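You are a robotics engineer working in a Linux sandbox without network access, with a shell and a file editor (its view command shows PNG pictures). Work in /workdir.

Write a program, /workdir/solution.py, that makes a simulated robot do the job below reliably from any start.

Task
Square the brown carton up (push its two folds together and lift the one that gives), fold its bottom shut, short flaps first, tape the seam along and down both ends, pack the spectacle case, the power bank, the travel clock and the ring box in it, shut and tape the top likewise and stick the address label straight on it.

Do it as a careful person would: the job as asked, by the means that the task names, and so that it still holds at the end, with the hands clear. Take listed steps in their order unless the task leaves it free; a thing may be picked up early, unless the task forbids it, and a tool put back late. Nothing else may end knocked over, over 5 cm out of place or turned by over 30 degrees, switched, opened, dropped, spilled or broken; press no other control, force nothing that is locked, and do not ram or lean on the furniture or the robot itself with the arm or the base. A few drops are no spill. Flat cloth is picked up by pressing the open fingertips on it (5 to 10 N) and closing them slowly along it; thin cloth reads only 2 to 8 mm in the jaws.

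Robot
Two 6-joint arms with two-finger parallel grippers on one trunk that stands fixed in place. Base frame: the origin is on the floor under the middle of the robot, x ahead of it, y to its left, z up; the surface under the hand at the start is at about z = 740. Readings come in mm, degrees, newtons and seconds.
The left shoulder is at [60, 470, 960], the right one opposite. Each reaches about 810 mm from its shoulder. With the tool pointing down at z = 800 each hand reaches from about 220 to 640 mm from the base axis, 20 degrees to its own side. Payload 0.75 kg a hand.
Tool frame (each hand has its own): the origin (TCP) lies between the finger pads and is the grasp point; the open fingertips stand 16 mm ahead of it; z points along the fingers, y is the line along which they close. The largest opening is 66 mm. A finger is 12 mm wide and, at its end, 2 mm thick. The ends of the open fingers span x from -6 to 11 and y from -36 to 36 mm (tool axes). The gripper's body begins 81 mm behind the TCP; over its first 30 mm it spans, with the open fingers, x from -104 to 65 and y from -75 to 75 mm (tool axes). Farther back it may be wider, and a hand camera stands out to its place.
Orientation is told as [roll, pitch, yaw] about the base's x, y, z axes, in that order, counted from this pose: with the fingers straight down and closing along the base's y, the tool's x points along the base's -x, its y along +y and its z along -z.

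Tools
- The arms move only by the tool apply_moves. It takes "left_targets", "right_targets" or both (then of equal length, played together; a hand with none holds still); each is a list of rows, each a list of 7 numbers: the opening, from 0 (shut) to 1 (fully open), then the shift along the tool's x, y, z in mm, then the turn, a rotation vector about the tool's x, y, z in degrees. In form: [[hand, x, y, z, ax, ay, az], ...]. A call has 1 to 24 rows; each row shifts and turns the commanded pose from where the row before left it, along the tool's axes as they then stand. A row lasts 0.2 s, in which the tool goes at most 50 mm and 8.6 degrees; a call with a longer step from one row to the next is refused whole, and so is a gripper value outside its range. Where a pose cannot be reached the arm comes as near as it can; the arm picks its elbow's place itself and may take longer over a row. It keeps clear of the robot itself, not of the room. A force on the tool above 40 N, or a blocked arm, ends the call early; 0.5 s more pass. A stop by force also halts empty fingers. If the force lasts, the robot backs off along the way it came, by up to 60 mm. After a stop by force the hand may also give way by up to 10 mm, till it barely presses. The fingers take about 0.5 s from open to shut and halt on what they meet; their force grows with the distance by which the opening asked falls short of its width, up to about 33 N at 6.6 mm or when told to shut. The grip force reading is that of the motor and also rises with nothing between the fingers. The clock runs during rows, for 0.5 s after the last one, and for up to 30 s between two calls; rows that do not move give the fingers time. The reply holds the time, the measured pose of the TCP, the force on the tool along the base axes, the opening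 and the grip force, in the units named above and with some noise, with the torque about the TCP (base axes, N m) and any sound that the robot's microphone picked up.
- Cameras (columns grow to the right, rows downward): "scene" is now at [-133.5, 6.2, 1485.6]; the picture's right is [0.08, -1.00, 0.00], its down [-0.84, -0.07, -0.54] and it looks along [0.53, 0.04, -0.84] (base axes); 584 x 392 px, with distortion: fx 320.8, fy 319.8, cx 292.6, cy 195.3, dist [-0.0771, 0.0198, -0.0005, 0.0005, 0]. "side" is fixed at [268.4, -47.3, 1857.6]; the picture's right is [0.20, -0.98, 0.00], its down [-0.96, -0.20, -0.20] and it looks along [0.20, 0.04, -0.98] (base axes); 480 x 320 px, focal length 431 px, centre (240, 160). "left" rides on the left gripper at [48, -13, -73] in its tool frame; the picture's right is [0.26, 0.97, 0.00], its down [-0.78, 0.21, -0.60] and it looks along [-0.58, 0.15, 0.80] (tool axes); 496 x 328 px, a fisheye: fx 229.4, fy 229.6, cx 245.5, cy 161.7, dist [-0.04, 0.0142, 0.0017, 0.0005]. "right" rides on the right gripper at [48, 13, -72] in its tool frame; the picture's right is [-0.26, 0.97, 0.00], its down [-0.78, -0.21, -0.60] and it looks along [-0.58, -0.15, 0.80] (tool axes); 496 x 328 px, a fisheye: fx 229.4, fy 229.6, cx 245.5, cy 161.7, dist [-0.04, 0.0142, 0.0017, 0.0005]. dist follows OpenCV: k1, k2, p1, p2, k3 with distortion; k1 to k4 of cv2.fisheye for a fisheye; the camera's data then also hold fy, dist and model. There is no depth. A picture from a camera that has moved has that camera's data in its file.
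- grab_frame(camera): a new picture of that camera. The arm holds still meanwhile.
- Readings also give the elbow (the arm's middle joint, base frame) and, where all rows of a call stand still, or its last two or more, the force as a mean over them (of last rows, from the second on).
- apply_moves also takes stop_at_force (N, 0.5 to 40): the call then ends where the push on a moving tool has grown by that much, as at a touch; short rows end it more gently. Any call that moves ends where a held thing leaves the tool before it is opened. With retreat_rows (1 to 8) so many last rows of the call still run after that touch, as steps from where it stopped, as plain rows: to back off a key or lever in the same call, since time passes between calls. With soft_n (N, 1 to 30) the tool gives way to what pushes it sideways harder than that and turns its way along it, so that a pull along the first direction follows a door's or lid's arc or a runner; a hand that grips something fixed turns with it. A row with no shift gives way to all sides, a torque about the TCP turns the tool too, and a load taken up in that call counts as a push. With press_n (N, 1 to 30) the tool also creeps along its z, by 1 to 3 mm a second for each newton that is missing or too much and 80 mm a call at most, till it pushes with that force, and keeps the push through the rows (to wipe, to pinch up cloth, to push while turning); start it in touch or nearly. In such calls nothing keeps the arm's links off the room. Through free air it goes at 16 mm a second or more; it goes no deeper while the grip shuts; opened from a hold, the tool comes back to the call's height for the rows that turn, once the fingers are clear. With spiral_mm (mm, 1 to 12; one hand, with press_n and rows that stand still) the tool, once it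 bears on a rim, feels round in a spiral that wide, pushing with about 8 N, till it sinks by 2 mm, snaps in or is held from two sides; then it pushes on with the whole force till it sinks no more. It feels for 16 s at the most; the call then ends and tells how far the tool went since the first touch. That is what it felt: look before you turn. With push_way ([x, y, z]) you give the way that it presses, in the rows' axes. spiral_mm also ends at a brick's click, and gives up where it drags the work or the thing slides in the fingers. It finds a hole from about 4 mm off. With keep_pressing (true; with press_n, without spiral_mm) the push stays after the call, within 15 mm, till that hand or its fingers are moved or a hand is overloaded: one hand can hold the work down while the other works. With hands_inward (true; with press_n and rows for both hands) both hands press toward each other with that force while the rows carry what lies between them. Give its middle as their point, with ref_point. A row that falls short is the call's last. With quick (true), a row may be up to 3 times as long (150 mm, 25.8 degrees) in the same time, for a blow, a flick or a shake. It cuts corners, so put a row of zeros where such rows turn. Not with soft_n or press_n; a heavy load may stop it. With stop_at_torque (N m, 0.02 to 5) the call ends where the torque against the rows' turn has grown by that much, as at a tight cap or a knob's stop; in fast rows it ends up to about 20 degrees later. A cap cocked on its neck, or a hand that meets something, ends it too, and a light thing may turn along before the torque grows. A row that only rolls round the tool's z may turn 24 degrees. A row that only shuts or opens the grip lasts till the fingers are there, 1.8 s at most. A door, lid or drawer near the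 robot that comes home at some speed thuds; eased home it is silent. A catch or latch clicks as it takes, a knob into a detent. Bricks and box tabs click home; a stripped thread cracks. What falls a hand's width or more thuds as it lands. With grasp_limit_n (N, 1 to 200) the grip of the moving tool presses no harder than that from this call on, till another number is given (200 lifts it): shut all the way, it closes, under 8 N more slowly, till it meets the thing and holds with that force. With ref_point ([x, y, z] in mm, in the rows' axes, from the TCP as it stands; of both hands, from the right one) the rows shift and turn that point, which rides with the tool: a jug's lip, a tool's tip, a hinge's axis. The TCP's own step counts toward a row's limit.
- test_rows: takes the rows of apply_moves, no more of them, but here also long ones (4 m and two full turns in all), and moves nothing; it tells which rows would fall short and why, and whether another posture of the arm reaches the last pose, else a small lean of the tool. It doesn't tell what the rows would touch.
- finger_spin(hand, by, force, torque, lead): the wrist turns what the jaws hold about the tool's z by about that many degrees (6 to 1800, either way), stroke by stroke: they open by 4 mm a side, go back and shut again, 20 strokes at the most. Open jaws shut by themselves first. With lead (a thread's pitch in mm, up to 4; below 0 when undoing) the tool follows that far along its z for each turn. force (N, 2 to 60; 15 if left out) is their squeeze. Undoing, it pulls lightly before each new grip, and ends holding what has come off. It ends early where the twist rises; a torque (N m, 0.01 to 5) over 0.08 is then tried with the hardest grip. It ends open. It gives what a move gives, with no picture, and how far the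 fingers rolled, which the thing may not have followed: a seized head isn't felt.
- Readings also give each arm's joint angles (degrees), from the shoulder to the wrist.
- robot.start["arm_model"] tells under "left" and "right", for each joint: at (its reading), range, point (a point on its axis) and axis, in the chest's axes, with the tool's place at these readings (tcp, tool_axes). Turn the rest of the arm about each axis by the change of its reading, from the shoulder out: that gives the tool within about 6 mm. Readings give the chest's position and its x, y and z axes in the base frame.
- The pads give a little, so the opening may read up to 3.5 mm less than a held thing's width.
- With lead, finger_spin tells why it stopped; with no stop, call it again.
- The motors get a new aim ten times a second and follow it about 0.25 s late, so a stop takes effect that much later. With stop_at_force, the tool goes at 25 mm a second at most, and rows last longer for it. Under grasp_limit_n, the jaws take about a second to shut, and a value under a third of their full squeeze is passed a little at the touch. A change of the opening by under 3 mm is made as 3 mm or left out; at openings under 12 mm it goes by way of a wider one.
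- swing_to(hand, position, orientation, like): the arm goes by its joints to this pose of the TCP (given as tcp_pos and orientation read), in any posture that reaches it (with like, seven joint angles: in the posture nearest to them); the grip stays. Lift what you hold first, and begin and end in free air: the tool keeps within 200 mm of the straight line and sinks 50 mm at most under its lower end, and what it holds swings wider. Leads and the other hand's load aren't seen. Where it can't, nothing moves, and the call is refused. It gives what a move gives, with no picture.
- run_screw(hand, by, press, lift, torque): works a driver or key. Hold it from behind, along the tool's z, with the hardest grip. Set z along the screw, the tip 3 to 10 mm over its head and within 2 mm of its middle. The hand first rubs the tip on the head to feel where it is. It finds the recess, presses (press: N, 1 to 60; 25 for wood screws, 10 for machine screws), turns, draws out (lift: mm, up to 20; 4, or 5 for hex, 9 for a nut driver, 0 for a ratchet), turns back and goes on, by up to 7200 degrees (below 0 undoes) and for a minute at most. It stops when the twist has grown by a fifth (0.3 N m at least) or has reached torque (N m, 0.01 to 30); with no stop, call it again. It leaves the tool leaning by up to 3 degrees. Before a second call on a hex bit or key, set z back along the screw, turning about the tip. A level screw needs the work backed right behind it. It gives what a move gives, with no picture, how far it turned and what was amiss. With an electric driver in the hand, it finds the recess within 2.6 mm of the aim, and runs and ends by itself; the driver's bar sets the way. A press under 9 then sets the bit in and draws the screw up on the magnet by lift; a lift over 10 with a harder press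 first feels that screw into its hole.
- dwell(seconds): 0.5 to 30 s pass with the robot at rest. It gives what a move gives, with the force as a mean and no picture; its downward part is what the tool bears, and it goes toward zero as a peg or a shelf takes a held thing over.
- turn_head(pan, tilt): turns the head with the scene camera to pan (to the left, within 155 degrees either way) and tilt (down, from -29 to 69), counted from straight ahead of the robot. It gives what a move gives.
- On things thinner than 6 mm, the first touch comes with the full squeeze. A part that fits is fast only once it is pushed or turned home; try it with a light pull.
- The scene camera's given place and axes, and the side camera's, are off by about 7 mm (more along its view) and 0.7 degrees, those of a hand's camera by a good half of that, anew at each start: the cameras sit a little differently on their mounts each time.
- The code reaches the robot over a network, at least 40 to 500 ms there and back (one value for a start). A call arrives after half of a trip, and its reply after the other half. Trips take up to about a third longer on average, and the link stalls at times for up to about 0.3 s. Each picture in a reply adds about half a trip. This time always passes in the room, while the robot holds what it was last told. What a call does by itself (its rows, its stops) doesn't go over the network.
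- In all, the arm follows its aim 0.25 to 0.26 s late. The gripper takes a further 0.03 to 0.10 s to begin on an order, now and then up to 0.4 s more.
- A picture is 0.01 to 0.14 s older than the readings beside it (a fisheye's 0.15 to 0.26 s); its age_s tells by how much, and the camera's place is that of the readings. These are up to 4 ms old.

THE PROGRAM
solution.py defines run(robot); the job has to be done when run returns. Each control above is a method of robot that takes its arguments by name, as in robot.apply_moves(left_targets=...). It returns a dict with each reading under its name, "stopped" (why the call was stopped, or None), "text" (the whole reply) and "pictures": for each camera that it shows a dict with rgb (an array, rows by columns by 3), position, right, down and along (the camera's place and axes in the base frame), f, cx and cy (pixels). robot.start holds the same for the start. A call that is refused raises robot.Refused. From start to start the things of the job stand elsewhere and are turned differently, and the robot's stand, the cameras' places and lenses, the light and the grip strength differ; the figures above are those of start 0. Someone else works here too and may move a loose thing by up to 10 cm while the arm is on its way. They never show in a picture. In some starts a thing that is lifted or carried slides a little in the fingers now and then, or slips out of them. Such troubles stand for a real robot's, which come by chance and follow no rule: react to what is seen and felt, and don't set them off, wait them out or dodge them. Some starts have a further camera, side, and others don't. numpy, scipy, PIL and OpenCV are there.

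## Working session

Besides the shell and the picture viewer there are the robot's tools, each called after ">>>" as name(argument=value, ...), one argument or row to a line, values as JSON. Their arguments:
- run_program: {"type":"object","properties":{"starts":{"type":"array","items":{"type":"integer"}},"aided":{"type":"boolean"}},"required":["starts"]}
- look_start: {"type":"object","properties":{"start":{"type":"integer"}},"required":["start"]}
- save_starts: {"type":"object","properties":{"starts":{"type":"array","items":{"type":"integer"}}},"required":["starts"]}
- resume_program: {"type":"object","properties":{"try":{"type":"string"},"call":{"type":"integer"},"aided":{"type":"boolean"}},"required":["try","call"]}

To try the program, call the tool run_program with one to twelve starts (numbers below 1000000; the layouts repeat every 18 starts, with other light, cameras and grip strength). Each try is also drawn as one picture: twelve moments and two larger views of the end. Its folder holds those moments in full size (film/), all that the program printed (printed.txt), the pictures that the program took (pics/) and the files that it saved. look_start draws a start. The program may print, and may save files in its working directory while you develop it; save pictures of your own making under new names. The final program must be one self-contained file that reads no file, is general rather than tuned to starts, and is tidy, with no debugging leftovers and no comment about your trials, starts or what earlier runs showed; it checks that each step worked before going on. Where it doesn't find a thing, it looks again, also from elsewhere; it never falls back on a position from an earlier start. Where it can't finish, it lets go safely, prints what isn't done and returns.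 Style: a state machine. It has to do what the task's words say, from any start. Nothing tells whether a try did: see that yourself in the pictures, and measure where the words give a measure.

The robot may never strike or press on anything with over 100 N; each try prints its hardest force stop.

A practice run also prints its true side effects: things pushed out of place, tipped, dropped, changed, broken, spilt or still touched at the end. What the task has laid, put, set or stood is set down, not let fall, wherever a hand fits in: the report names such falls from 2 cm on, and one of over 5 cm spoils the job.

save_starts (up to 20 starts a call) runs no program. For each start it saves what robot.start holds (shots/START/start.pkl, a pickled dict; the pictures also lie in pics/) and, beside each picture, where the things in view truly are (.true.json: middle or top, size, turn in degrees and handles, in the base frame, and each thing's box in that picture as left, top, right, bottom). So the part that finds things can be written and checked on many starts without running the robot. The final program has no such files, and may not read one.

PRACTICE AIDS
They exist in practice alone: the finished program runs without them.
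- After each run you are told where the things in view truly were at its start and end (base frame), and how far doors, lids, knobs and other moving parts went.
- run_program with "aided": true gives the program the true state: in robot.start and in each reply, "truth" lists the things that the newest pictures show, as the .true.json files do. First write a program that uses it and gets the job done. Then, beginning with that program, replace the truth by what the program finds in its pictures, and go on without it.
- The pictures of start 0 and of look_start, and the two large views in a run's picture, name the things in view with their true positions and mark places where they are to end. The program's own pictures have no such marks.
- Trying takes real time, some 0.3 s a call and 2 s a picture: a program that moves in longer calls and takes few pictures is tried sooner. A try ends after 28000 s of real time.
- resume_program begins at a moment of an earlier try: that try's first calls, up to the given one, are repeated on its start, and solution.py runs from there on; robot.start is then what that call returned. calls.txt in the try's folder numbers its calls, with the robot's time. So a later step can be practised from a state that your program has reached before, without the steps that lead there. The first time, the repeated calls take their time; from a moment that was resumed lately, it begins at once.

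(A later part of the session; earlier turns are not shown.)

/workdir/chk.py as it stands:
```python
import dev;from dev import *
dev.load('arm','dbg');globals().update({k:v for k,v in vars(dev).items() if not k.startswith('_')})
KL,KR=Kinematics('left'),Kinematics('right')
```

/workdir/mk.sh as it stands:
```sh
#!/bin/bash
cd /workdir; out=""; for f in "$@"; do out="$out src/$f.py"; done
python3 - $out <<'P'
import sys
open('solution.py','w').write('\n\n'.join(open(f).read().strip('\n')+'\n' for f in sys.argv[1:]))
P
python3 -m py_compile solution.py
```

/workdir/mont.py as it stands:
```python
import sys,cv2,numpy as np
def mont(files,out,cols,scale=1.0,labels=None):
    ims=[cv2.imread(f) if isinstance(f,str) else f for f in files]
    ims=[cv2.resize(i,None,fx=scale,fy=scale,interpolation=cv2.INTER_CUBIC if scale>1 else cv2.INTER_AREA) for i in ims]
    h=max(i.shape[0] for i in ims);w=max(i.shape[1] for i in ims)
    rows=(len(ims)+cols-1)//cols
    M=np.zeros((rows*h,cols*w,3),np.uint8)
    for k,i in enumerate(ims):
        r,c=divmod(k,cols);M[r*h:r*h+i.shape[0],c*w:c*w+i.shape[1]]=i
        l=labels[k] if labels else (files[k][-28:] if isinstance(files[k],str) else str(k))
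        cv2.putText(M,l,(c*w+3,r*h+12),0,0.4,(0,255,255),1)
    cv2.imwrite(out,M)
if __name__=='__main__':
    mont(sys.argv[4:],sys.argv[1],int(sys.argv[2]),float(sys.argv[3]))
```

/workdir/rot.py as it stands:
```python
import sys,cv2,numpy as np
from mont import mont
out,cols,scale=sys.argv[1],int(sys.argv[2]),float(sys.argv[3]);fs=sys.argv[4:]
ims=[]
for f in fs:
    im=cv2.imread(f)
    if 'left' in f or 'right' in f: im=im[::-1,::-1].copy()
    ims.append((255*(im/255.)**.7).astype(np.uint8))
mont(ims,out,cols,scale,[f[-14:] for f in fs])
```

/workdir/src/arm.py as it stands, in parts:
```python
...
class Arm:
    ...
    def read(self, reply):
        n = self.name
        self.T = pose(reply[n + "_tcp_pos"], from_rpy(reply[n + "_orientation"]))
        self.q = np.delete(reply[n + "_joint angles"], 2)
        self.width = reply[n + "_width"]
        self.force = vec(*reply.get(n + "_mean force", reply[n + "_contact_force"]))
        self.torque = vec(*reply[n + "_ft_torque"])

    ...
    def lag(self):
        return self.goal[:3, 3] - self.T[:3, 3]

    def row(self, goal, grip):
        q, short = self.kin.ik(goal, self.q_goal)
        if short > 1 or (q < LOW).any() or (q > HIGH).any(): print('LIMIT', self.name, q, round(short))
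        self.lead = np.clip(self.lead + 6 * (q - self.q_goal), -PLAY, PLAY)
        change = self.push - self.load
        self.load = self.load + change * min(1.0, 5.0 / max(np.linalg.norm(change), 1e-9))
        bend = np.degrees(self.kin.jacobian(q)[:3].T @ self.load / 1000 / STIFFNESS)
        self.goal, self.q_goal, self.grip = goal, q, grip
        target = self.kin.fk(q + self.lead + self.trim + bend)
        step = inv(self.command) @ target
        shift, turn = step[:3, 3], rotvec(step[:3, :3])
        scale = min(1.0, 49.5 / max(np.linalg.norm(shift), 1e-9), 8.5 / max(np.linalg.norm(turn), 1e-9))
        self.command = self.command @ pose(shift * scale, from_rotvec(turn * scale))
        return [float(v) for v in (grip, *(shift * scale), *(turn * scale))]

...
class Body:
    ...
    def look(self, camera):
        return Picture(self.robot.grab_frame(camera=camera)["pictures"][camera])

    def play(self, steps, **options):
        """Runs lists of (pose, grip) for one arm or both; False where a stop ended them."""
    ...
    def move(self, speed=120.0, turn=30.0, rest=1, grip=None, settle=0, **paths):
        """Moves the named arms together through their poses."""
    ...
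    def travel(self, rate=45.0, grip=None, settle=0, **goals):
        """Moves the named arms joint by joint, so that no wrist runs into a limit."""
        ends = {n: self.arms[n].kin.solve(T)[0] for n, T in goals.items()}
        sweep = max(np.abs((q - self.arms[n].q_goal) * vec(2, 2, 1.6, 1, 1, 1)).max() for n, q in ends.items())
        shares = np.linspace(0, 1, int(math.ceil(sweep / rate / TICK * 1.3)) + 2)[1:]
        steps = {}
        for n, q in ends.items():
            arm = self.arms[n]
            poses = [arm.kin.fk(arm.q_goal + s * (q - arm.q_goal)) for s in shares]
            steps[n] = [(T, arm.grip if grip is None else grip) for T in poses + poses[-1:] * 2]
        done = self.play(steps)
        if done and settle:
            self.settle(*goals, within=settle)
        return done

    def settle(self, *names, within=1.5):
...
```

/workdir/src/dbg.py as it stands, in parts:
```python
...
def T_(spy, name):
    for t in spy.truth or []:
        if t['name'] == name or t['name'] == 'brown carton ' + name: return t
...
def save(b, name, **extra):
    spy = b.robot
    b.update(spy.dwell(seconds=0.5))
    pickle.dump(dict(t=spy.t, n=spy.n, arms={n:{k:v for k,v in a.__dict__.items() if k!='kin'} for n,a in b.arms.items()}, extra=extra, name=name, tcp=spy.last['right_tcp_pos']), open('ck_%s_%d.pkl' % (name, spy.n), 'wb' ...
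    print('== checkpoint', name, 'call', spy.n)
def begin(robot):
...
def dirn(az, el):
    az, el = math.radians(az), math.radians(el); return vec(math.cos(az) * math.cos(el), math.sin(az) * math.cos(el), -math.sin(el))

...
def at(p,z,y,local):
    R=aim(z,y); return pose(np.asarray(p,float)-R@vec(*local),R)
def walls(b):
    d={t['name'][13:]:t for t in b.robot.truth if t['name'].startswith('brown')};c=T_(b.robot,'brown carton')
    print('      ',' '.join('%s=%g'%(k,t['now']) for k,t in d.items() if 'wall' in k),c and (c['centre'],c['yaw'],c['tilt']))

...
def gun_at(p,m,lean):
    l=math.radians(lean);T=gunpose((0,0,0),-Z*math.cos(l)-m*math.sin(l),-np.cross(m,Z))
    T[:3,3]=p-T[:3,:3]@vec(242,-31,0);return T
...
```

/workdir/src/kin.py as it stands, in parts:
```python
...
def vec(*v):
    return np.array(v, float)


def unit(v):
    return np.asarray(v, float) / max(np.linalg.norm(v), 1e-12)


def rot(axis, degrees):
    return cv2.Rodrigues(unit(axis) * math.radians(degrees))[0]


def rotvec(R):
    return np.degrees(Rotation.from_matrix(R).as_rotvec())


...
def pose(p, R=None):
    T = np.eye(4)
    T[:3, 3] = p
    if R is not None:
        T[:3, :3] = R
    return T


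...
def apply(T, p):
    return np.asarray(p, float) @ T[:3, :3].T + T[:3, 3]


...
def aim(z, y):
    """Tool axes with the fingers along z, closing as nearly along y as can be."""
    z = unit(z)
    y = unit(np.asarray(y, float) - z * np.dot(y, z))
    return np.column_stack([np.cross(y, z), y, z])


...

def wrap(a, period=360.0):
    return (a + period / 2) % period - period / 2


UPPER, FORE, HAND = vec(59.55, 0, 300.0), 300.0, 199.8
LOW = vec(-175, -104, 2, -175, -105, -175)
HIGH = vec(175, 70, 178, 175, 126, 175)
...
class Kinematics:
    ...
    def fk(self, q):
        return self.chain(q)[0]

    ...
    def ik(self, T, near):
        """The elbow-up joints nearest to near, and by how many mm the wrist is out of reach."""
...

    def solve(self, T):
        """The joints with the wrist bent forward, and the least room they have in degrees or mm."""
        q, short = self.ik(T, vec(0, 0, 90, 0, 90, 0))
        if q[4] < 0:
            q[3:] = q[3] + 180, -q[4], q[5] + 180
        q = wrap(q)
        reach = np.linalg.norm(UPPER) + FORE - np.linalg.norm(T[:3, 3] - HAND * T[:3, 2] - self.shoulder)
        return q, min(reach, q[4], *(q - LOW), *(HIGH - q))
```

View /workdir/v/m.png

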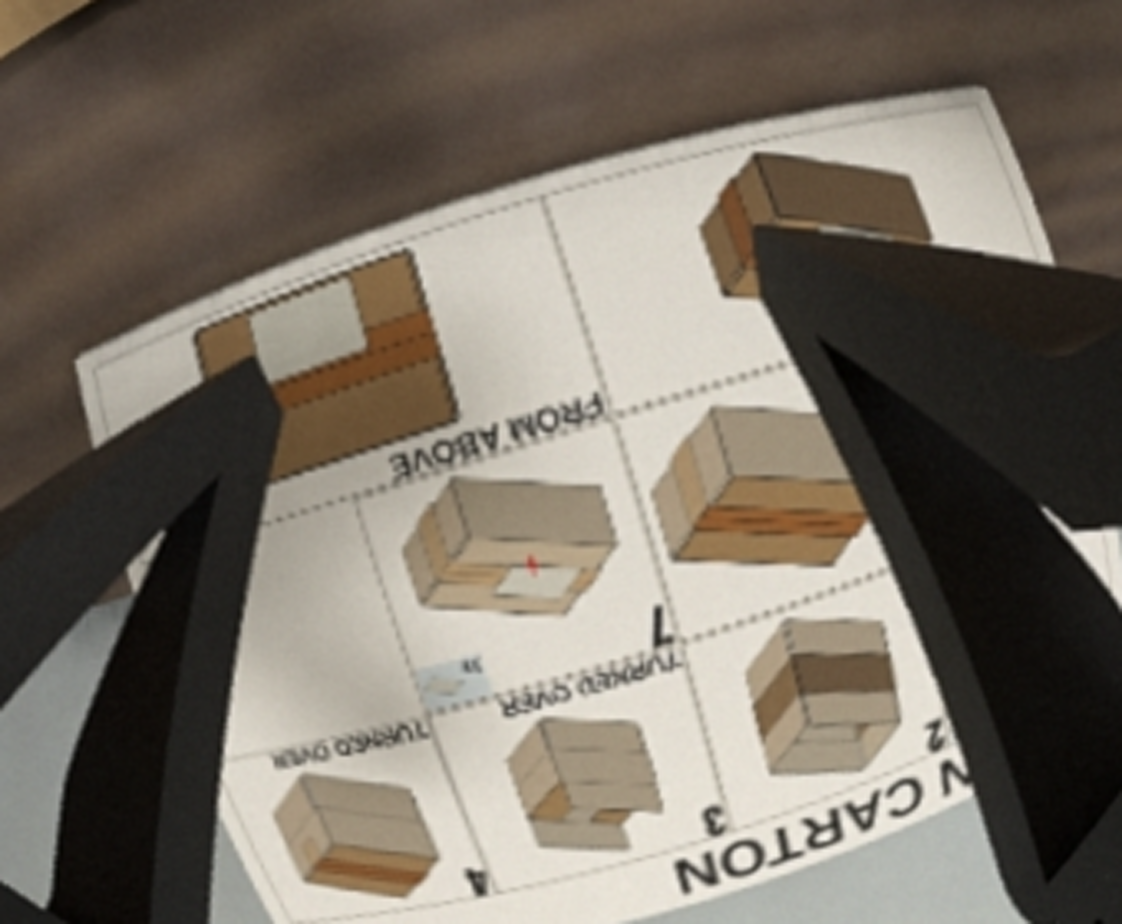

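```bash
cd /workdir
cat > src/e10.py <<'E'
def sc(a): return math.sin(math.radians(a)),math.cos(math.radians(a))
def run(robot):
    b,ck,ex=begin(robot);L,R=b.left,b.right
    RT=(0,-33,16);RI=(0,33,16);LT=(-6,0,16)
    def lp(y,z,el=67): return at((440,y,z),dirn(-90,el),X,LT)
    def rp(y,z,el=78,loc=RT): return at((440,y,z),dirn(90,el),Y,loc)
    def tips(): return apply(L.T,LT),apply(R.T,RT),apply(R.T,RI)
    def rep(s): print(s,*[t.round() for t in tips()],L.force.round(),R.force.round(),end='');walls(b)
    yl,yr,zl,zr,h2=180.4,-220.5,743.1,739.8,10
    b.look('scene');rep('begin')
    for a in (50,55,60,65,70,75,80,85,90,92):
        s,c=sc(a);k=(a-50)/42;shift=140*k
        d=unit(vec(0,240+170*c,-170*s))
        L.push=vec(0,-4,0);R.push=6*d
        b.move(left=lp(yl-shift,zl+10+8*k,el=55-12*min(1,2*k)),right=rp(yr+170*(1-c)-shift,zr+7+170*s-25*k,el=78-8*k),speed=40,rest=1)
        rep(a)
    b.look('scene')
    R.push=vec(0,3,-14);b.move(right=R.goal,rest=4);rep('press')
    p=apply(R.T,RI)
    L.push=np.zeros(3);b.move(left=lp(yl+60,900,el=55),speed=100);rep('left off');b.look('scene')
    save(b,'held',p=p)
    a0=92
    def top(a,up=0):
        s,c=sc(a);s0,c0=sc(a0)
        return rp(p[1]-170*(c-c0),p[2]+170*(s-s0)+up,el=np.interp(a,(92,120),(70,86)),loc=RI)
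    for a in (100,110,120,130,140):
        R.push=vec(0,2,-np.interp(a,(100,130),(14,6)));b.move(right=top(a),speed=40,rest=1);rep(a)
    b.look('scene')
    b.robot.dwell(seconds=2)
    R.push=np.zeros(3)
    for a in (130,120,110,100,90):
        b.move(right=top(a,(140-a)*.3),speed=40,rest=1);rep(a)
    b.move(right=top(90,60),speed=40);rep('free');b.robot.dwell(seconds=10);rep('10s');b.look('scene')
    save(b,'square')
E
./mk.sh kin cam arm dbg e10
```

```text
(no output)
```

>>> resume_program(
  try="runs/021_start10",
  call=22,
  aided=true,
)

```text
start 10: the program ran to its end; ended at 89 s after 32 calls; force stops 0; side effects: none; picture: runs/029_start10/film.png
truly, at the start (base frame, mm): brown carton middle [445.0, 45.0, 742.0], turned -90.0 degrees; spectacle case middle [487.0, 369.0, 757.0], turned -67.0 degrees; brown carton inside top [400.0, 45.0, 828.0], turned -90.0 degrees; power bank middle [599.0, 281.0, 751.0], turned -61.0 degrees; travel clock middle [296.0, 381.0, 753.0], turned -83.0 degrees; ring box middle [384.0, 406.0, 757.0], turned -53.0 degrees; address label middle [605.0, -410.0, 815.0], turned -90.0 degrees; brown carton front bottom flap middle [351.0, 45.0, 742.0], turned to 0.0 degrees (shut 90.0, open 0.0); brown carton back bottom flap middle [351.0, -125.0, 752.0], turned to 0.0 degrees (shut 90.0, open 0.0); brown carton left bottom flap middle [355.0, 80.0, 749.0], turned to 0.0 degrees (shut 90.0, open 0.0); brown carton left wall middle [445.0, 80.0, 749.0], turned to 2.0 degrees (shut 90.0, open 0.0); brown carton back wall middle [445.0, -125.0, 752.0], turned to 178.0 degrees (shut 90.0, open 0.0); brown carton front top flap middle [539.0, 45.0, 742.0], turned to 0.0 degrees (shut 90.0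, open 0.0); brown carton left top flap middle [535.0, 80.0, 749.0], turned to 0.0 degrees (shut 90.0, open 0.0); brown carton back top flap middle [539.0, -125.0, 752.0], turned to 0.0 degrees (shut 90.0, open 0.0); red tape gun middle [411.0, -396.0, 769.0], turned 45.0 degrees
truly, at the end (base frame, mm): brown carton middle [446.0, -55.0, 742.0], turned -92.0 degrees; spectacle case middle [487.0, 369.0, 757.0], turned -67.0 degrees; power bank middle [599.0, 281.0, 751.0], turned -61.0 degrees; travel clock middle [296.0, 381.0, 753.0], turned -83.0 degrees; ring box middle [384.0, 406.0, 757.0], turned -53.0 degrees; address label middle [605.0, -410.0, 815.0], turned -90.0 degrees; brown carton back wall middle [445.0, -72.0, 915.0], turned to 95.6 degrees (shut 90.0, open 0.0); brown carton back bottom flap middle [352.0, -68.0, 915.0], turned to 0.0 degrees (shut 90.0, open 0.0); brown carton back top flap middle [539.0, -75.0, 915.0], turned to 0.0 degrees (shut 90.0, open 0.0); brown carton right wall middle [441.0, -185.0, 828.0], turned to 84.4 degrees (shut 90.0, open 0.0); brown carton right bottom flap middle [351.0, -182.0, 828.0], turned to -0.0 degrees (shut 90.0, open 0.0); brown carton right top flap middle [531.0, -189.0, 828.0], turned to -0.0 degrees (shut 90.0, open 0.0); brown carton left wall middle [450.0, 58.0, 828.0], turned to 84.4 degrees (shut 90.0, open 0.0); brown carton left bottom flap middle [361.0, 62.0, 828.0], turned to 0.0 degrees (shut 90.0, open 0.0); brown carton left top flap middle [540.0, 55.0, 828.0], turned to 0.0 degrees (shut 90.0, open 0.0); brown carton front bottom flap middle [352.0, -52.0, 742.0], turned to 1.0 degrees (shut 90.0, open 0.0)
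truly, parts that move: brown carton front bottom flap turns from 90 (shut) to 0 (open) degrees: 0 at the start, 0 to 1 on the way, 1 at the end; brown carton back bottom flap turns from 90 (shut) to 0 (open) degrees: 0 at the start, 0 to 0 on the way, 0 at the end; brown carton left bottom flap turns from 90 (shut) to 0 (open) degrees: 0 at the start, 0 to 0 on the way, 0 at the end; brown carton left wall turns from 90 (shut) to 0 (open) degrees: 2 at the start, 2 to 133.5 on the way, 84.4 at the end; brown carton back wall turns from 90 (shut) to 0 (open) degrees: 178 at the start, 46.5 to 178 on the way, 95.6 at the end; brown carton front top flap turns from 90 (shut) to 0 (open) degrees: 0 at the start, 0 to 0 on the way, 0 at the end; brown carton left top flap turns from 90 (shut) to 0 (open) degrees: 0 at the start, 0 to 0 on the way, 0 at the end; brown carton back top flap turns from 90 (shut) to 0 (open) degrees: 0 at the start, 0 to 0 on the way, 0 at the end
[443.  47. 752.] [ 440. -176.  912.] [ 439. -115.  938.] [-7. 13.  4.] [ 6.  5. 22.]       left wall=97.8 back wall=82.2 right wall=97.8 ([452.0, -69.0, 749.0], -92.0, 3)
left off [438. 242. 896.] [ 440. -177.  912.] [ 439. -116.  938.] [10. -4. -4.] [ 5.  4. 22.]       back wall=85.7 right wall=94.3 left wall=94.3 ([451.0, -69.0, 742.0], -92.0, 0)
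== checkpoint held call 38
100 [438. 243. 896.] [ 438. -159.  912.] [438. -95. 929.] [ 9. -2. -4.] [ -9. -10.   2.]       back wall=79.9 right wall=100.1 left wall=100.1 ([451.0, -69.0, 743.0], -92.0, 1)
110 [437. 243. 896.] [ 436. -129.  907.] [436. -64. 917.] [ 8. -3. -4.] [-13. -14.  -2.]       back wall=72.9 right wall=107.1 left wall=107.1 ([447.0, -59.0, 742.0], -93.0, 0)
120 [437. 243. 896.] [ 437. -103.  902.] [437. -37. 906.] [ 7. -3. -4.] [-14. -18.  -3.]       back wall=68.3 right wall=111.7 left wall=111.7 ([448.0, -45.0, 742.0], -93.0, 0)
130 [437. 243. 896.] [439. -77. 890.] [439. -11. 895.] [ 7. -3. -4.] [-15. -18.  -1.]       back wall=58.8 right wall=121.2 left wall=121.2 ([448.0, -45.0, 742.0], -93.0, 0)
140 [437. 244. 897.] [435. -54. 869.] [435.  12. 874.] [ 4. -2. -4.] [-15. -18.   0.]       back wall=46.7 right wall=133.3 left wall=133.3 ([446.0, -50.0, 742.0], -93.0, 0)
130 [437. 244. 897.] [439. -78. 889.] [439. -12. 893.] [ 4. -2. -4.] [17. 19.  1.]       back wall=56.3 right wall=123.7 left wall=123.7 ([446.0, -55.0, 742.0], -92.0, 0)
120 [437. 243. 897.] [ 439. -103.  909.] [439. -37. 913.] [ 4. -1. -4.] [19. 20.  2.]       back wall=71.8 right wall=108.2 left wall=108.2 ([446.0, -55.0, 742.0], -92.0, 0)
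110 [437. 243. 898.] [ 440. -129.  918.] [440. -64. 929.] [ 4. -1. -3.] [15. 14.  1.]       back wall=93.1 right wall=86.9 left wall=86.9 ([446.0, -55.0, 742.0], -92.0, 0)
100 [437. 244. 898.] [ 440. -156.  924.] [441. -92. 942.] [ 3. -2. -4.] [16. 13.  2.]       back wall=95.6 right wall=84.4 left wall=84.4 ([446.0, -55.0, 742.0], -92.0, 0)
90 [437. 244. 898.] [ 439. -184.  926.] [ 439. -122.  949.] [ 4. -1. -2.] [14. 10.  2.]       back wall=95.6 right wall=84.4 left wall=84.4 ([446.0, -55.0, 742.0], -92.0, 0)
free [437. 244. 898.] [ 439. -185.  971.] [ 440. -123.  994.] [ 4. -1. -2.] [-1.  0. -8.]       back wall=95.6 right wall=84.4 left wall=84.4 ([446.0, -55.0, 742.0], -92.0, 0)
10s [437. 244. 898.] [ 439. -185.  971.] [ 440. -123.  994.] [ 4. -1. -2.] [-1.  0. -8.]       back wall=95.6 right wall=84.4 left wall=84.4 ([446.0, -55.0, 742.0], -92.0, 0)
== checkpoint square call 54
```

```bash
cd /workdir; head -14 runs/029*/printed.txt | cut -c1-200;  python3 -c "
import cv2
im=cv2.imread('runs/029_start10/film.png')[:600];cv2.imwrite('v/m.png',im)"
```

```text
resumed /workdir/runs/021_start10/ck_a50_22.pkl
begin [441. 186. 744.] [ 436. -155.  878.] [436. -90. 893.] [ 1.  9. 14.] [-11. -14.   2.]       left wall=53.9 back wall=126.1 right wall=53.9 ([451.0, 69.0, 744.0], -92.0, 1)
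50 [439. 185. 746.] [ 438. -155.  878.] [438. -90. 892.] [-2.  7. -8.] [-10. -12.   5.]       left wall=54 back wall=126 right wall=54 ([449.0, 68.0, 744.0], -91.0, 1)
55 [440. 170. 748.] [ 440. -162.  884.] [440. -98. 899.] [-8. 13.  5.] [13.  6.  4.]       left wall=57.8 back wall=122.2 right wall=57.8 ([451.0, 53.0, 746.0], -91.0, 2)
60 [441. 154. 748.] [ 441. -167.  891.] [ 440. -103.  908.] [-5. 13.  4.] [9. 2. 7.]       left wall=62.6 back wall=117.4 right wall=62.6 ([452.0, 37.0, 746.0], -91.0, 2)
65 [443. 138. 750.] [ 440. -170.  897.] [ 440. -107.  915.] [-4. 12.  4.] [11.  3.  9.]       left wall=67.7 back wall=112.3 right wall=67.7 ([453.0, 21.0, 747.0], -92.0, 2)
70 [442. 123. 749.] [ 441. -172.  903.] [ 440. -109.  922.] [-8. 14.  5.] [10.  2.  8.]       left wall=72.7 back wall=107.3 right wall=72.7 ([453.0, 6.0, 747.0], -92.0, 3)
75 [442. 106. 750.] [ 440. -173.  908.] [ 440. -110.  928.] [-7. 14.  5.] [10.  3. 13.]       left wall=78.5 back wall=101.5 right wall=78.5 ([453.0, -11.0, 747.0], -92.0, 3)
80 [442.  89. 751.] [ 440. -174.  911.] [ 440. -112.  933.] [-8. 15.  5.] [10.  3. 14.]       left wall=83.8 back wall=96.2 right wall=83.8 ([453.0, -27.0, 748.0], -92.0, 3)
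85 [442.  71. 751.] [ 440. -173.  913.] [ 440. -112.  936.] [-8. 14.  5.] [10.  6. 16.]       left wall=90.4 back wall=89.6 right wall=90.4 ([452.0, -45.0, 748.0], -92.0, 3)
90 [442.  53. 752.] [ 440. -173.  913.] [ 439. -112.  938.] [-8. 13.  4.] [10.  6. 17.]       left wall=97 back wall=83 right wall=97 ([451.0, -63.0, 749.0], -92.0, 3)
92 [443.  48. 752.] [ 440. -175.  913.] [ 439. -114.  938.] [-9. 16.  5.] [10.  5. 18.]       left wall=97.8 back wall=82.2 right wall=97.8 ([452.0, -68.0, 749.0], -92.0, 3)
press [443.  47. 752.] [ 440. -176.  912.] [ 439. -115.  938.] [-7. 13.  4.] [ 6.  5. 22.]       left wall=97.8 back wall=82.2 right wall=97.8 ([452.0, -69.0, 749.0], -92.0, 3)
left off [438. 242. 896.] [ 440. -177.  912.] [ 439. -116.  938.] [10. -4. -4.] [ 5.  4. 22.]       back wall=85.7 right wall=94.3 left wall=94.3 ([451.0, -69.0, 742.0], -92.0, 0)
```

View /workdir/v/m.png

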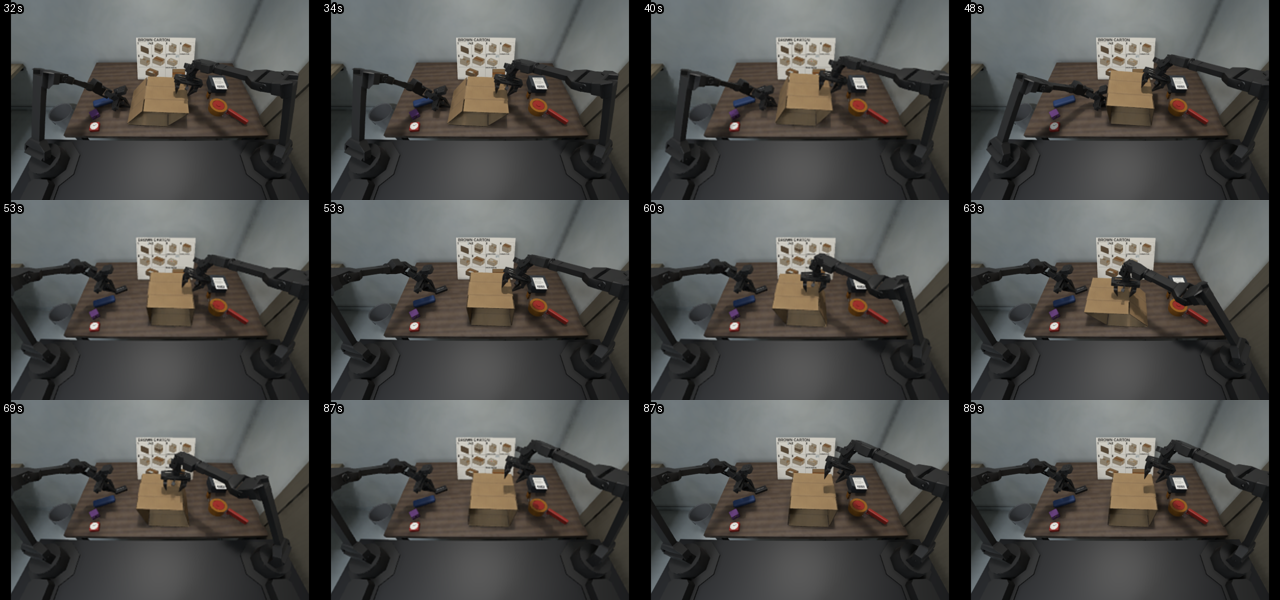

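```bash
cd /workdir; cat > k2.py <<'E'
from chk import *
def sc(a): return math.sin(math.radians(a)),math.cos(math.radians(a))
def hold(K,s,t,d):
    st,ct=sc(t);z=-s*Y*ct+d*st;y=np.cross(z,d)
    return K@at((0,120*s,0),z,y,(0,0,16))
def turnmargin(c,yaw,t):
    ml=mr=999
    for sgn in (1,-1):
      for z0 in (790,825,875,915):
        for a in (0,45,90):
            K=pose((c[0],c[1],z0),rot(Z,yaw)@rot(Y,sgn*a));d=unit(vec(sgn,0,-1))
            ml=min(ml,KL.solve(hold(K,1,t,d))[1]);mr=min(mr,KR.solve(hold(K,-1,t,d))[1])
    return ml,mr
def gunm(c,az,gam,leans,top):
    g=math.radians(gam);grip=pose((45,0,0),aim((math.sin(g),0,-math.cos(g)),(0,-1,0)))
    m=dirn(az,0);C=vec(c[0],c[1],top);out=[]
    for s,dz,l in ((-150,-55,0),(-132,12,0),(-100,12,leans[0]),(0,12,leans[0]),(132,12,leans[1]),(132,-60,leans[1]),(140,-60,10),(170,20,20)):
        out.append(KR.solve(gun_at(C+m*s+dz*Z,m,l)@grip)[1])
    return min(out)
for c in ((380,-60),(400,-100),(420,-60),(440,-100),(400,-140),(440,-140)):
    print(c)
    for yaw in (20,30,40,50,60,70):
        print('  yaw',yaw,'turn',np.round(turnmargin(c,yaw,30)),'gun',[round(gunm(c,90+yaw,gam,(10,l),top)) for gam in (45,30) for l in (40,60) for top in (930,845)])
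E
python3 k2.py
```

```text
(380, -60)
  yaw 20 turn [ 7. -1.] gun [-115, -89, -163, -148, -69, -45, -114, -100]
  yaw 30 turn [-4. -3.] gun [-69, -41, -111, -94, -21, 5, -60, -45]
  yaw 40 turn [  4. -19.] gun [-20, 11, -54, -36, 17, 11, -2, 5]
  yaw 50 turn [ -3. -63.] gun [32, 31, 8, 12, 26, 10, 26, 10]
  yaw 60 turn [  20. -103.] gun [41, 28, 35, 27, 22, 10, 22, 10]
  yaw 70 turn [   7. -138.] gun [30, 20, 30, 20, 12, 8, 12, 8]
(400, -100)
  yaw 20 turn [11. -2.] gun [-81, -53, -126, -110, -33, -8, -76, -62]
  yaw 30 turn [-4. -3.] gun [-34, -4, -72, -55, 13, 7, -21, -8]
  yaw 40 turn [  9. -25.] gun [16, 26, -14, 4, 22, 9, 22, 9]
  yaw 50 turn [ -3. -66.] gun [45, 33, 29, 22, 25, 10, 25, 10]
  yaw 60 turn [  15. -104.] gun [38, 24, 38, 24, 17, 12, 17, 12]
  yaw 70 turn [   1. -136.] gun [28, 18, 28, 18, 10, -1, 10, -1]
(420, -60)
  yaw 20 turn [ 4. -4.] gun [-120, -94, -166, -151, -73, -49, -117, -103]
  yaw 30 turn [  0. -17.] gun [-72, -44, -111, -95, -23, 3, -60, -46]
  yaw 40 turn [  2. -56.] gun [-21, 9, -52, -34, 20, 12, 0, 6]
  yaw 50 turn [  0. -99.] gun [32, 33, 12, 14, 27, 12, 27, 12]
  yaw 60 turn [  13. -138.] gun [31, 26, 31, 26, 18, 13, 18, 13]
  yaw 70 turn [   9. -172.] gun [-1, 20, -1, 20, 11, 1, 11, 1]
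(440, -100)
  yaw 20 turn [ 6. -3.] gun [-87, -60, -131, -115, -39, -14, -80, -66]
  yaw 30 turn [  1. -17.] gun [-38, -9, -74, -57, 11, 8, -23, -8]
  yaw 40 turn [  6. -63.] gun [13, 28, -13, 5, 25, 10, 24, 10]
  yaw 50 turn [   0. -104.] gun [43, 31, 30, 23, 24, 10, 24, 10]
  yaw 60 turn [  14. -140.] gun [29, 22, 29, 22, 14, 9, 14, 9]
  yaw 70 turn [   3. -172.] gun [-3, 18, -3, 18, 13, 9, 13, 9]
(400, -140)
  yaw 20 turn [12. -1.] gun [-44, -15, -87, -70, 4, 7, -38, -22]
  yaw 30 turn [-3. -4.] gun [2, 21, -34, -15, 17, 12, 17, 12]
  yaw 40 turn [ 14. -17.] gun [42, 28, 23, 17, 25, 8, 25, 8]
  yaw 50 turn [  1. -54.] gun [43, 30, 37, 29, 25, 8, 25, 8]
  yaw 60 turn [  9. -89.] gun [36, 22, 36, 22, 15, 12, 15, 12]
  yaw 70 turn [  -3. -119.] gun [33, 16, 33, 16, 11, 7, 11, 7]
(440, -140)
  yaw 20 turn [12. -4.] gun [-51, -23, -92, -76, -3, -4, -42, -27]
  yaw 30 turn [ -1. -17.] gun [-3, 23, -36, -17, 18, 11, 16, 11]
  yaw 40 turn [ 13. -53.] gun [41, 31, 24, 17, 26, 11, 26, 11]
  yaw 50 turn [ -4. -92.] gun [40, 27, 38, 27, 21, 9, 21, 9]
  yaw 60 turn [   9. -126.] gun [35, 19, 35, 19, 12, 8, 12, 8]
  yaw 70 turn [  -4. -155.] gun [8, 17, 8, 17, 15, 12, 15, 12]
```

```bash
cd /workdir; cat > k2.py <<'E'
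from chk import *
np.set_printoptions(precision=0,suppress=True)
def sc(a): return math.sin(math.radians(a)),math.cos(math.radians(a))
def hold(K,s,t,d,f):
    st,ct=sc(t);z=-s*Y*ct+d*st;y=np.cross(z,d)*f
    return K@at((0,120*s,0),z,y,(0,0,16))
for f in (1,-1):
  print('flip',f)
  for c,yaw,a in (((446,-55,825),0,0),((446,-55,825),-29,0),((446,-55,825),17,0),((420,-80,915),0,45),((420,-80,875),0,90),((420,-80,875),20,90),((420,-80,790),0,90),((400,-100,875),50,0)):
    K=pose(c,rot(Z,yaw)@rot(Y,a));d=unit(vec(1,0,-1))
    print(c,yaw,a,*KL.solve(hold(K,1,32,d,f)),*KR.solve(hold(K,-1,32,d,f)))
E
python3 k2.py
```

```text
flip 1
(446, -55, 825) 0 0 [ 36.  37. 113. 137.  43. 152.] 23.178804936231302 [ 20.  32. 125. 124.  54. 150.] 24.575481845782633
(446, -55, 825) -29 0 [  26.   53.   75.   84.   61. -172.] 2.77068118718023 [  48.   27.  141. -168.   56.  128.] 7.483895116243502
(446, -55, 825) 17 0 [  50.   33.  122. -179.   43.  130.] -4.365597270690955 [ 14.  40. 105.  94.  60. 168.] 6.661883092818016
(420, -80, 915) 0 45 [  34.   27.   98.   77.   46. -109.] 42.88104319889115 [  14.   17.  114.   72.   60. -123.] 52.07534344319508
(420, -80, 875) 0 90 [ 29.  46.  78.  74.  74. -71.] 23.869799476732908 [ 11.  38.  95.  65.  84. -85.] 32.3222309702071
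(420, -80, 875) 20 90 [ 36.  32. 106.  99.  53. -86.] 37.63811120020648 [ 14.  56.  58.  56. 106. -75.] 14.023104445465322
(420, -80, 790) 0 90 [ 29.  57.  75.  77.  71. -80.] 12.994591351938425 [ 11.  50.  93.  67.  80. -93.] 20.40437196076411
(400, -100, 875) 50 0 [ 83.  37.  98. -89.  58.  80.] 33.49328627727374 [  12.   51.   68.   64.   91. -172.] 3.1832734097703224
flip -1
(446, -55, 825) 0 0 [ 36.  37. 113. 137.  43. -28.] 33.39041823997363 [ 20.  32. 125. 124.  54. -30.] 37.97220283030748
(446, -55, 825) -29 0 [26. 53. 75. 84. 61.  8.] 16.626323659682697 [  48.   27.  141. -168.   56.  -52.] 7.483895116243502
(446, -55, 825) 17 0 [  50.   33.  122. -179.   43.  -50.] -4.365597270690955 [ 14.  40. 105.  94.  60. -12.] 30.062954002761444
(420, -80, 915) 0 45 [34. 27. 98. 77. 46. 71.] 42.88104319889115 [ 14.  17. 114.  72.  60.  57.] 52.68305655042005
(420, -80, 875) 0 90 [ 29.  46.  78.  74.  74. 109.] 23.869799476732908 [11. 38. 95. 65. 84. 95.] 32.3222309702071
(420, -80, 875) 20 90 [ 36.  32. 106.  99.  53.  94.] 37.63811120020648 [ 14.  56.  58.  56. 106. 105.] 14.023104445465322
(420, -80, 790) 0 90 [ 29.  57.  75.  77.  71. 100.] 12.994591351938425 [11. 50. 93. 67. 80. 87.] 20.40437196076411
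(400, -100, 875) 50 0 [  83.   37.   98.  -89.   58. -100.] 33.49328627727374 [12. 51. 68. 64. 91.  8.] 18.999154035032632
```

```bash
cd /workdir; python3 - <<'E'
import re
s=open('src/kin.py').read()
i=s.index('    def solve(self, T):')
s=s[:i]+'''    def room(self, q, T):
        """How far, in degrees or mm, these joints are from a limit, full stretch or a straight wrist."""
        reach = np.linalg.norm(UPPER) + FORE - np.linalg.norm(T[:3, 3] - HAND * T[:3, 2] - self.shoulder)
        return min(reach, abs(q[4]), *(q - LOW), *(HIGH - q))

    def follow(self, q, path):
        """The least room on the way through these poses, starting from the joints q."""
        least = self.room(q, path[0])
        for A, B in zip(path, path[1:]):
            for T in (blend(A, B, s) for s in np.linspace(0, 1, 2 + int(distance(A, B) / 30))[1:]):
                q = self.ik(T, q)[0]
                least = min(least, self.room(q, T))
        return least

    def plan(self, path, near=None):
        """The joints to begin a path with, the wrist bent whichever way suits it, and their least room."""
        q = wrap(self.ik(path[0], vec(0, 0, 90, 0, 90, 0))[0])
        options = [(o, self.follow(o, path)) for o in (q, wrap(vec(*q[:3], q[3] + 180, -q[4], q[5] + 180)))]
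        return max(options, key=lambda o: min(o[1], 12) - (0 if near is None else np.abs(o[0] - near).sum() / 100)
                   + o[1] / 1000)

    def solve(self, T):
        return self.plan([T])
'''
s=s.replace('''def wrap(a,''','''def distance(A, B):
    """Millimetres between two poses, a degree counting as four."""
    return max(np.linalg.norm(A[:3, 3] - B[:3, 3]), 4 * np.linalg.norm(rotvec(A[:3, :3].T @ B[:3, :3])))


def sincos(degrees):
    return math.sin(math.radians(degrees)), math.cos(math.radians(degrees))


def shifted(T, by):
    return pose(T[:3, 3] + by, T[:3, :3])


def wrap(a,''')
open('src/kin.py','w').write(s)
s=open('src/arm.py').read()
s=s.replace('''        ends = {n: self.arms[n].kin.solve(T)[0] for n, T in goals.items()}
''','''        ends = {}
        for n, path in goals.items():
            ends[n], room = self.arms[n].kin.plan(path if isinstance(path, list) else [path], self.arms[n].q_goal)
            if room < 8: print('ROOM', n, room, ends[n])
''')
s=s.replace('''            poses = [arm.kin.fk(arm.q_goal + s * (q - arm.q_goal)) for s in shares]
''','''            poses = [arm.q_goal + s * (q - arm.q_goal) for s in shares]
''')
s=s.replace('''        q, short = self.kin.ik(goal, self.q_goal)
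''','''        if goal.ndim == 1:
            q, short, goal = goal, 0, self.kin.fk(goal)
        else:
            q, short = self.kin.ik(goal, self.q_goal)
''')
s=s.replace('''        done = self.play(steps)
        if done and settle:
            self.settle(*goals, within=settle)''','''        done = self.play(steps)
        for n, q in ends.items():
            if np.abs(self.arms[n].q - q).max() > 8: print('POSTURE', n, self.arms[n].q, q)
        if done and settle:
            self.settle(*goals, within=settle)''')
open('src/arm.py','w').write(s)
E
cat >> src/dbg.py <<'E'

def parts(b,s=''):
    d={t['name'][13:]:t for t in b.robot.truth if t['name'].startswith('brown')};c=T_(b.robot,'brown carton')
    ab=lambda k:''.join(w[0] if w!='back' else 'k' for w in k.split())
    print('#%d'%b.robot.n,s,' '.join('%s=%g'%(ab(k),t['now']) for k,t in sorted(d.items()) if 'now' in t),'|',*['%s%s'%(ab(k),np.array(t['centre']).astype(int)) for k,t in sorted(d.items()) if 'wall' in k],c and (c['centre'],c['yaw'],c['tilt']),*['| %s lag%s F%s'%(a.name[0],a.lag().round(),a.force.round()) for a in b.arms.values()])
E
cat > src/e11.py <<'E'
def hold(K,s,d,f=1,gap=0,t=32):
    st,ct=sincos(t);z=-s*Y*ct+d*st;y=np.cross(z,d)*f
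    return K@at((0,(120+gap)*s,0),z,y,(0,0,16))
def carry(b,frames,d,force=7,flips=(1,1),label=''):
    L,R=b.left,b.right;arms=((L,1,flips[0]),(R,-1,flips[1]))
    P={a.name:[shifted(hold(frames[0],s,d,f,45),80*Z),hold(frames[0],s,d,f,30)]+[hold(K,s,d,f) for K in frames]+[hold(frames[-1],s,d,f,30),shifted(hold(frames[-1],s,d,f,50),80*Z)] for a,s,f in arms}
    b.travel(grip=1,**P)
    b.move(**{n:p[1] for n,p in P.items()},settle=2);parts(b,'beside')
    b.move(**{n:p[2] for n,p in P.items()},speed=40);parts(b,'touch');b.look('scene')
    for K,i in zip(frames,range(2,99)):
        for a,s,f in arms: a.push=-s*force*K[:3,1]
        b.move(**{n:p[i] for n,p in P.items()},speed=60,turn=20,rest=2 if i in (2,len(frames)+1) else 0);parts(b,'K%d'%i)
    b.look('scene')
    for a,s,f in arms: a.push=np.zeros(3)
    b.move(**{n:p[-2] for n,p in P.items()},speed=40);parts(b,'off')
    b.move(**{n:p[-1] for n,p in P.items()});b.look('scene')
def run(robot):
    b,ck,ex=begin(robot);L,R=b.left,b.right
    b.look('scene')
    K=lambda c,yaw,a:pose(c,rot(Z,yaw)@rot(Y,a))
    carry(b,[K((446,-63,828),-2,0),K((440,-65,925),0,0),K((430,-70,925),3,30),K((425,-75,925),6,60),K((420,-80,915),10,90),K((420,-80,874),10,90)],unit(vec(1,0,-1)))
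    save(b,'stood')
    carry(b,[K((420,-80,876),10,90),K((420,-80,895),10,90),K((410,-90,895),30,90),K((400,-100,895),50,90),K((400,-100,874),50,90)],unit(vec(1,0,1)))
    save(b,'yawed')
E
./mk.sh kin cam arm dbg e11
```

```text
(no output)
```

>>> resume_program(
  try="runs/029_start10",
  call=54,
  aided=true,
)

```text
start 10: the program ran to its end; ended at 142 s after 34 calls; force stops 2, the hardest at 40 N; side effects: none; picture: runs/030_start10/film.png
truly, at the start (base frame, mm): brown carton middle [445.0, 45.0, 742.0], turned -90.0 degrees; spectacle case middle [487.0, 369.0, 757.0], turned -67.0 degrees; brown carton inside top [400.0, 45.0, 828.0], turned -90.0 degrees; power bank middle [599.0, 281.0, 751.0], turned -61.0 degrees; travel clock middle [296.0, 381.0, 753.0], turned -83.0 degrees; ring box middle [384.0, 406.0, 757.0], turned -53.0 degrees; address label middle [605.0, -410.0, 815.0], turned -90.0 degrees; brown carton front bottom flap middle [351.0, 45.0, 742.0], turned to 0.0 degrees (shut 90.0, open 0.0); brown carton back bottom flap middle [351.0, -125.0, 752.0], turned to 0.0 degrees (shut 90.0, open 0.0); brown carton left bottom flap middle [355.0, 80.0, 749.0], turned to 0.0 degrees (shut 90.0, open 0.0); brown carton left wall middle [445.0, 80.0, 749.0], turned to 2.0 degrees (shut 90.0, open 0.0); brown carton back wall middle [445.0, -125.0, 752.0], turned to 178.0 degrees (shut 90.0, open 0.0); brown carton front top flap middle [539.0, 45.0, 742.0], turned to 0.0 degrees (shut 90.0, open 0.0); brown carton left top flap middle [535.0, 80.0, 749.0], turned to 0.0 degrees (shut 90.0, open 0.0); brown carton back top flap middle [539.0, -125.0, 752.0], turned to 0.0 degrees (shut 90.0, open 0.0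); red tape gun middle [411.0, -396.0, 769.0], turned 45.0 degrees
truly, at the end (base frame, mm): brown carton middle [411.0, 93.0, 742.0], turned -84.0 degrees; spectacle case middle [487.0, 369.0, 757.0], turned -67.0 degrees; brown carton inside top [367.0, 89.0, 828.0], turned -84.0 degrees; power bank middle [599.0, 281.0, 751.0], turned -61.0 degrees; travel clock middle [296.0, 381.0, 753.0], turned -83.0 degrees; ring box middle [384.0, 406.0, 757.0], turned -53.0 degrees; address label middle [605.0, -410.0, 815.0], turned -90.0 degrees; brown carton back bottom flap middle [333.0, -68.0, 820.0], turned to 0.4 degrees (shut 90.0, open 0.0); red tape gun middle [386.0, -424.0, 769.0], turned 27.0 degrees; brown carton right top flap middle [521.0, -94.0, 779.0], turned to -0.0 degrees (shut 90.0, open 0.0); brown carton right wall middle [431.0, -103.0, 780.0], turned to 26.2 degrees (shut 90.0, open 0.0); label feeder middle [631.0, -410.0, 777.0], turned -90.0 degrees; brown carton left bottom flap middle [317.0, 128.0, 783.0], turned to 0.5 degrees (shut 90.0, open 0.0); brown carton right bottom flap middle [342.0, -112.0, 780.0], turned to 0.7 degrees (shut 90.0, open 0.0); brown carton front bottom flap middle [318.0, 84.0, 742.0], turned to 0.3 degrees (shut 90.0, open 0.0); brown carton back top flap middle [520.0, -49.0, 821.0], turned to 0.0 degrees (shut 90.0, open 0.0)
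truly, parts that move: brown carton front bottom flap turns from 90 (shut) to 0 (open) degrees: 0 at the start, 0 to 1 on the way, 0.3 at the end; brown carton back bottom flap turns from 90 (shut) to 0 (open) degrees: 0 at the start, -1.3 to 0.4 on the way, 0.4 at the end; brown carton left bottom flap turns from 90 (shut) to 0 (open) degrees: 0 at the start, 0 to 1.5 on the way, 0.5 at the end; brown carton left wall turns from 90 (shut) to 0 (open) degrees: 2 at the start, 2 to 133.5 on the way, 26.2 at the end; brown carton back wall turns from 90 (shut) to 0 (open) degrees: 178 at the start, 46.5 to 178 on the way, 153.8 at the end; brown carton front top flap turns from 90 (shut) to 0 (open) degrees: 0 at the start, 0 to 0.1 on the way, 0.1 at the end; brown carton left top flap turns from 90 (shut) to 0 (open) degrees: 0 at the start, 0 to 0 on the way, 0 at the end; brown carton back top flap turns from 90 (shut) to 0 (open) degrees: 0 at the start, 0 to 0 on the way, 0 at the end
 F[-1.  1.  4.]
#71 off kbf=-1.1 kw=155.2 fbf=0.4 lbf=0.8 ltf=0 lw=24.8 rbf=1.1 rw=24.8 | kw[428 -63 817] lw[407 133 781] rw[ 432 -107  778] ([411.0, 90.0, 742.0], -84.0, 0) | l lag[69. 24. 26.] F[ 8. -8. -6.] | r lag[40. 45. 48.] F[-6.  2.  2.]
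== checkpoint stood call 74
ROOM right 3.708654718051605 [  5.6  12.3 120.4 -94.3 -61.3   2.5]
POSTURE left [ 52.6  18.8 126.7 -21.6 -37.6 -34.6] [ 45.2   7.8 127.2 -25.  -24.7 -30.9]
POSTURE right [  3.2  25.8 127.5 -92.6 -65.5  -9.1] [  5.6  12.3 120.4 -94.3 -61.3   2.5]
stopped: stopped in row 5 (right hand): the force on the tool passed its limit at 40 N (the readings are from after the stop); the commanded pose is now the measured one
#76 beside kbf=0.1 kw=163.9 fbf=0.3 lbf=0.5 ltf=0 lw=16.1 rbf=0.7 rw=16.1 | kw[428 -69 793] lw[408 132 769] rw[ 431 -108  765] ([412.0, 93.0, 742.0], -85.0, 0) | l lag[0. 0. 0.] F[ 4. -7. -9.] | r lag[0. 0. 0.] F[ 3.  2. -0.]
#77 touch kbf=0.4 ktf=0 kw=153.8 fbf=0.3 lbf=0.5 lw=26.2 rbf=0.7 rw=26.2 | kw[427 -59 821] lw[407 138 783] rw[ 431 -103  780] ([411.0, 93.0, 742.0], -84.0, 0) | l lag[52. 41.  2.] F[-1.  2. -7.] | r lag[41. 29. 52.] F[-3. -2. -8.]
#79 K2 kbf=0.4 ktf=0 kw=153.8 fbf=0.3 lbf=0.5 lw=26.2 rbf=0.7 rw=26.2 | kw[427 -59 821] lw[407 138 783] rw[ 431 -103  780] ([411.0, 93.0, 742.0], -84.0, 0) | l lag[55. 45. -2.] F[-1.  2. -6.] | r lag[44. 23. 50.] F[-4. -2. -6.]
#80 K3 kbf=0.4 ktf=0 kw=153.8 fbf=0.3 lbf=0.5 lw=26.2 rbf=0.7 rw=26.2 | kw[427 -59 821] lw[407 138 783] rw[ 431 -103  780] ([411.0, 93.0, 742.0], -84.0, 0) | l lag[56. 46. -1.] F[-1.  2. -7.] | r lag[46. 22. 53.] F[-2. -0. -8.]
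#81 K4 kbf=0.4 kw=153.8 fbf=0.3 lbf=0.5 lw=26.2 rbf=0.7 rtf=-0 rw=26.2 | kw[427 -59 821] lw[407 138 783] rw[ 431 -103  780] ([411.0, 93.0, 742.0], -84.0, 0) | l lag[40. 32. -7.] F[-2.  9.  5.] | r lag[48. 32. 59.] F[-11.  -0.   4.]
#82 K5 kbf=0.4 ktf=0 kw=153.8 fbf=0.3 lbf=0.5 rbf=0.7 rtf=-0 rw=26.2 | kw[427 -59 821] rw[ 431 -103  780] ([411.0, 93.0, 742.0], -84.0, 0) | l lag[35. 17. -4.] F[ 0. 11.  4.] | r lag[40. 46. 69.] F[-15.  -2.   4.]
#83 K6 kbf=0.4 ktf=0 kw=153.8 fbf=0.3 lbf=0.5 rbf=0.7 rtf=-0 rw=26.2 | kw[427 -59 821] rw[ 431 -103  780] ([411.0, 93.0, 742.0], -84.0, 0) | l lag[36. 19. -7.] F[-1.  1.  3.] | r lag[44. 45. 68.] F[-8. -2.  5.]
#85 off kbf=0.4 kw=153.8 fbf=0.3 lbf=0.5 rbf=0.7 rtf=-0 rw=26.2 | kw[427 -59 821] rw[ 431 -103  780] ([411.0, 93.0, 742.0], -84.0, 0) | l lag[36. 16. -7.] F[  3. -12.  -5.] | r lag[37. 55. 71.] F[-17.  -1.   6.]
== checkpoint yawed call 88
```

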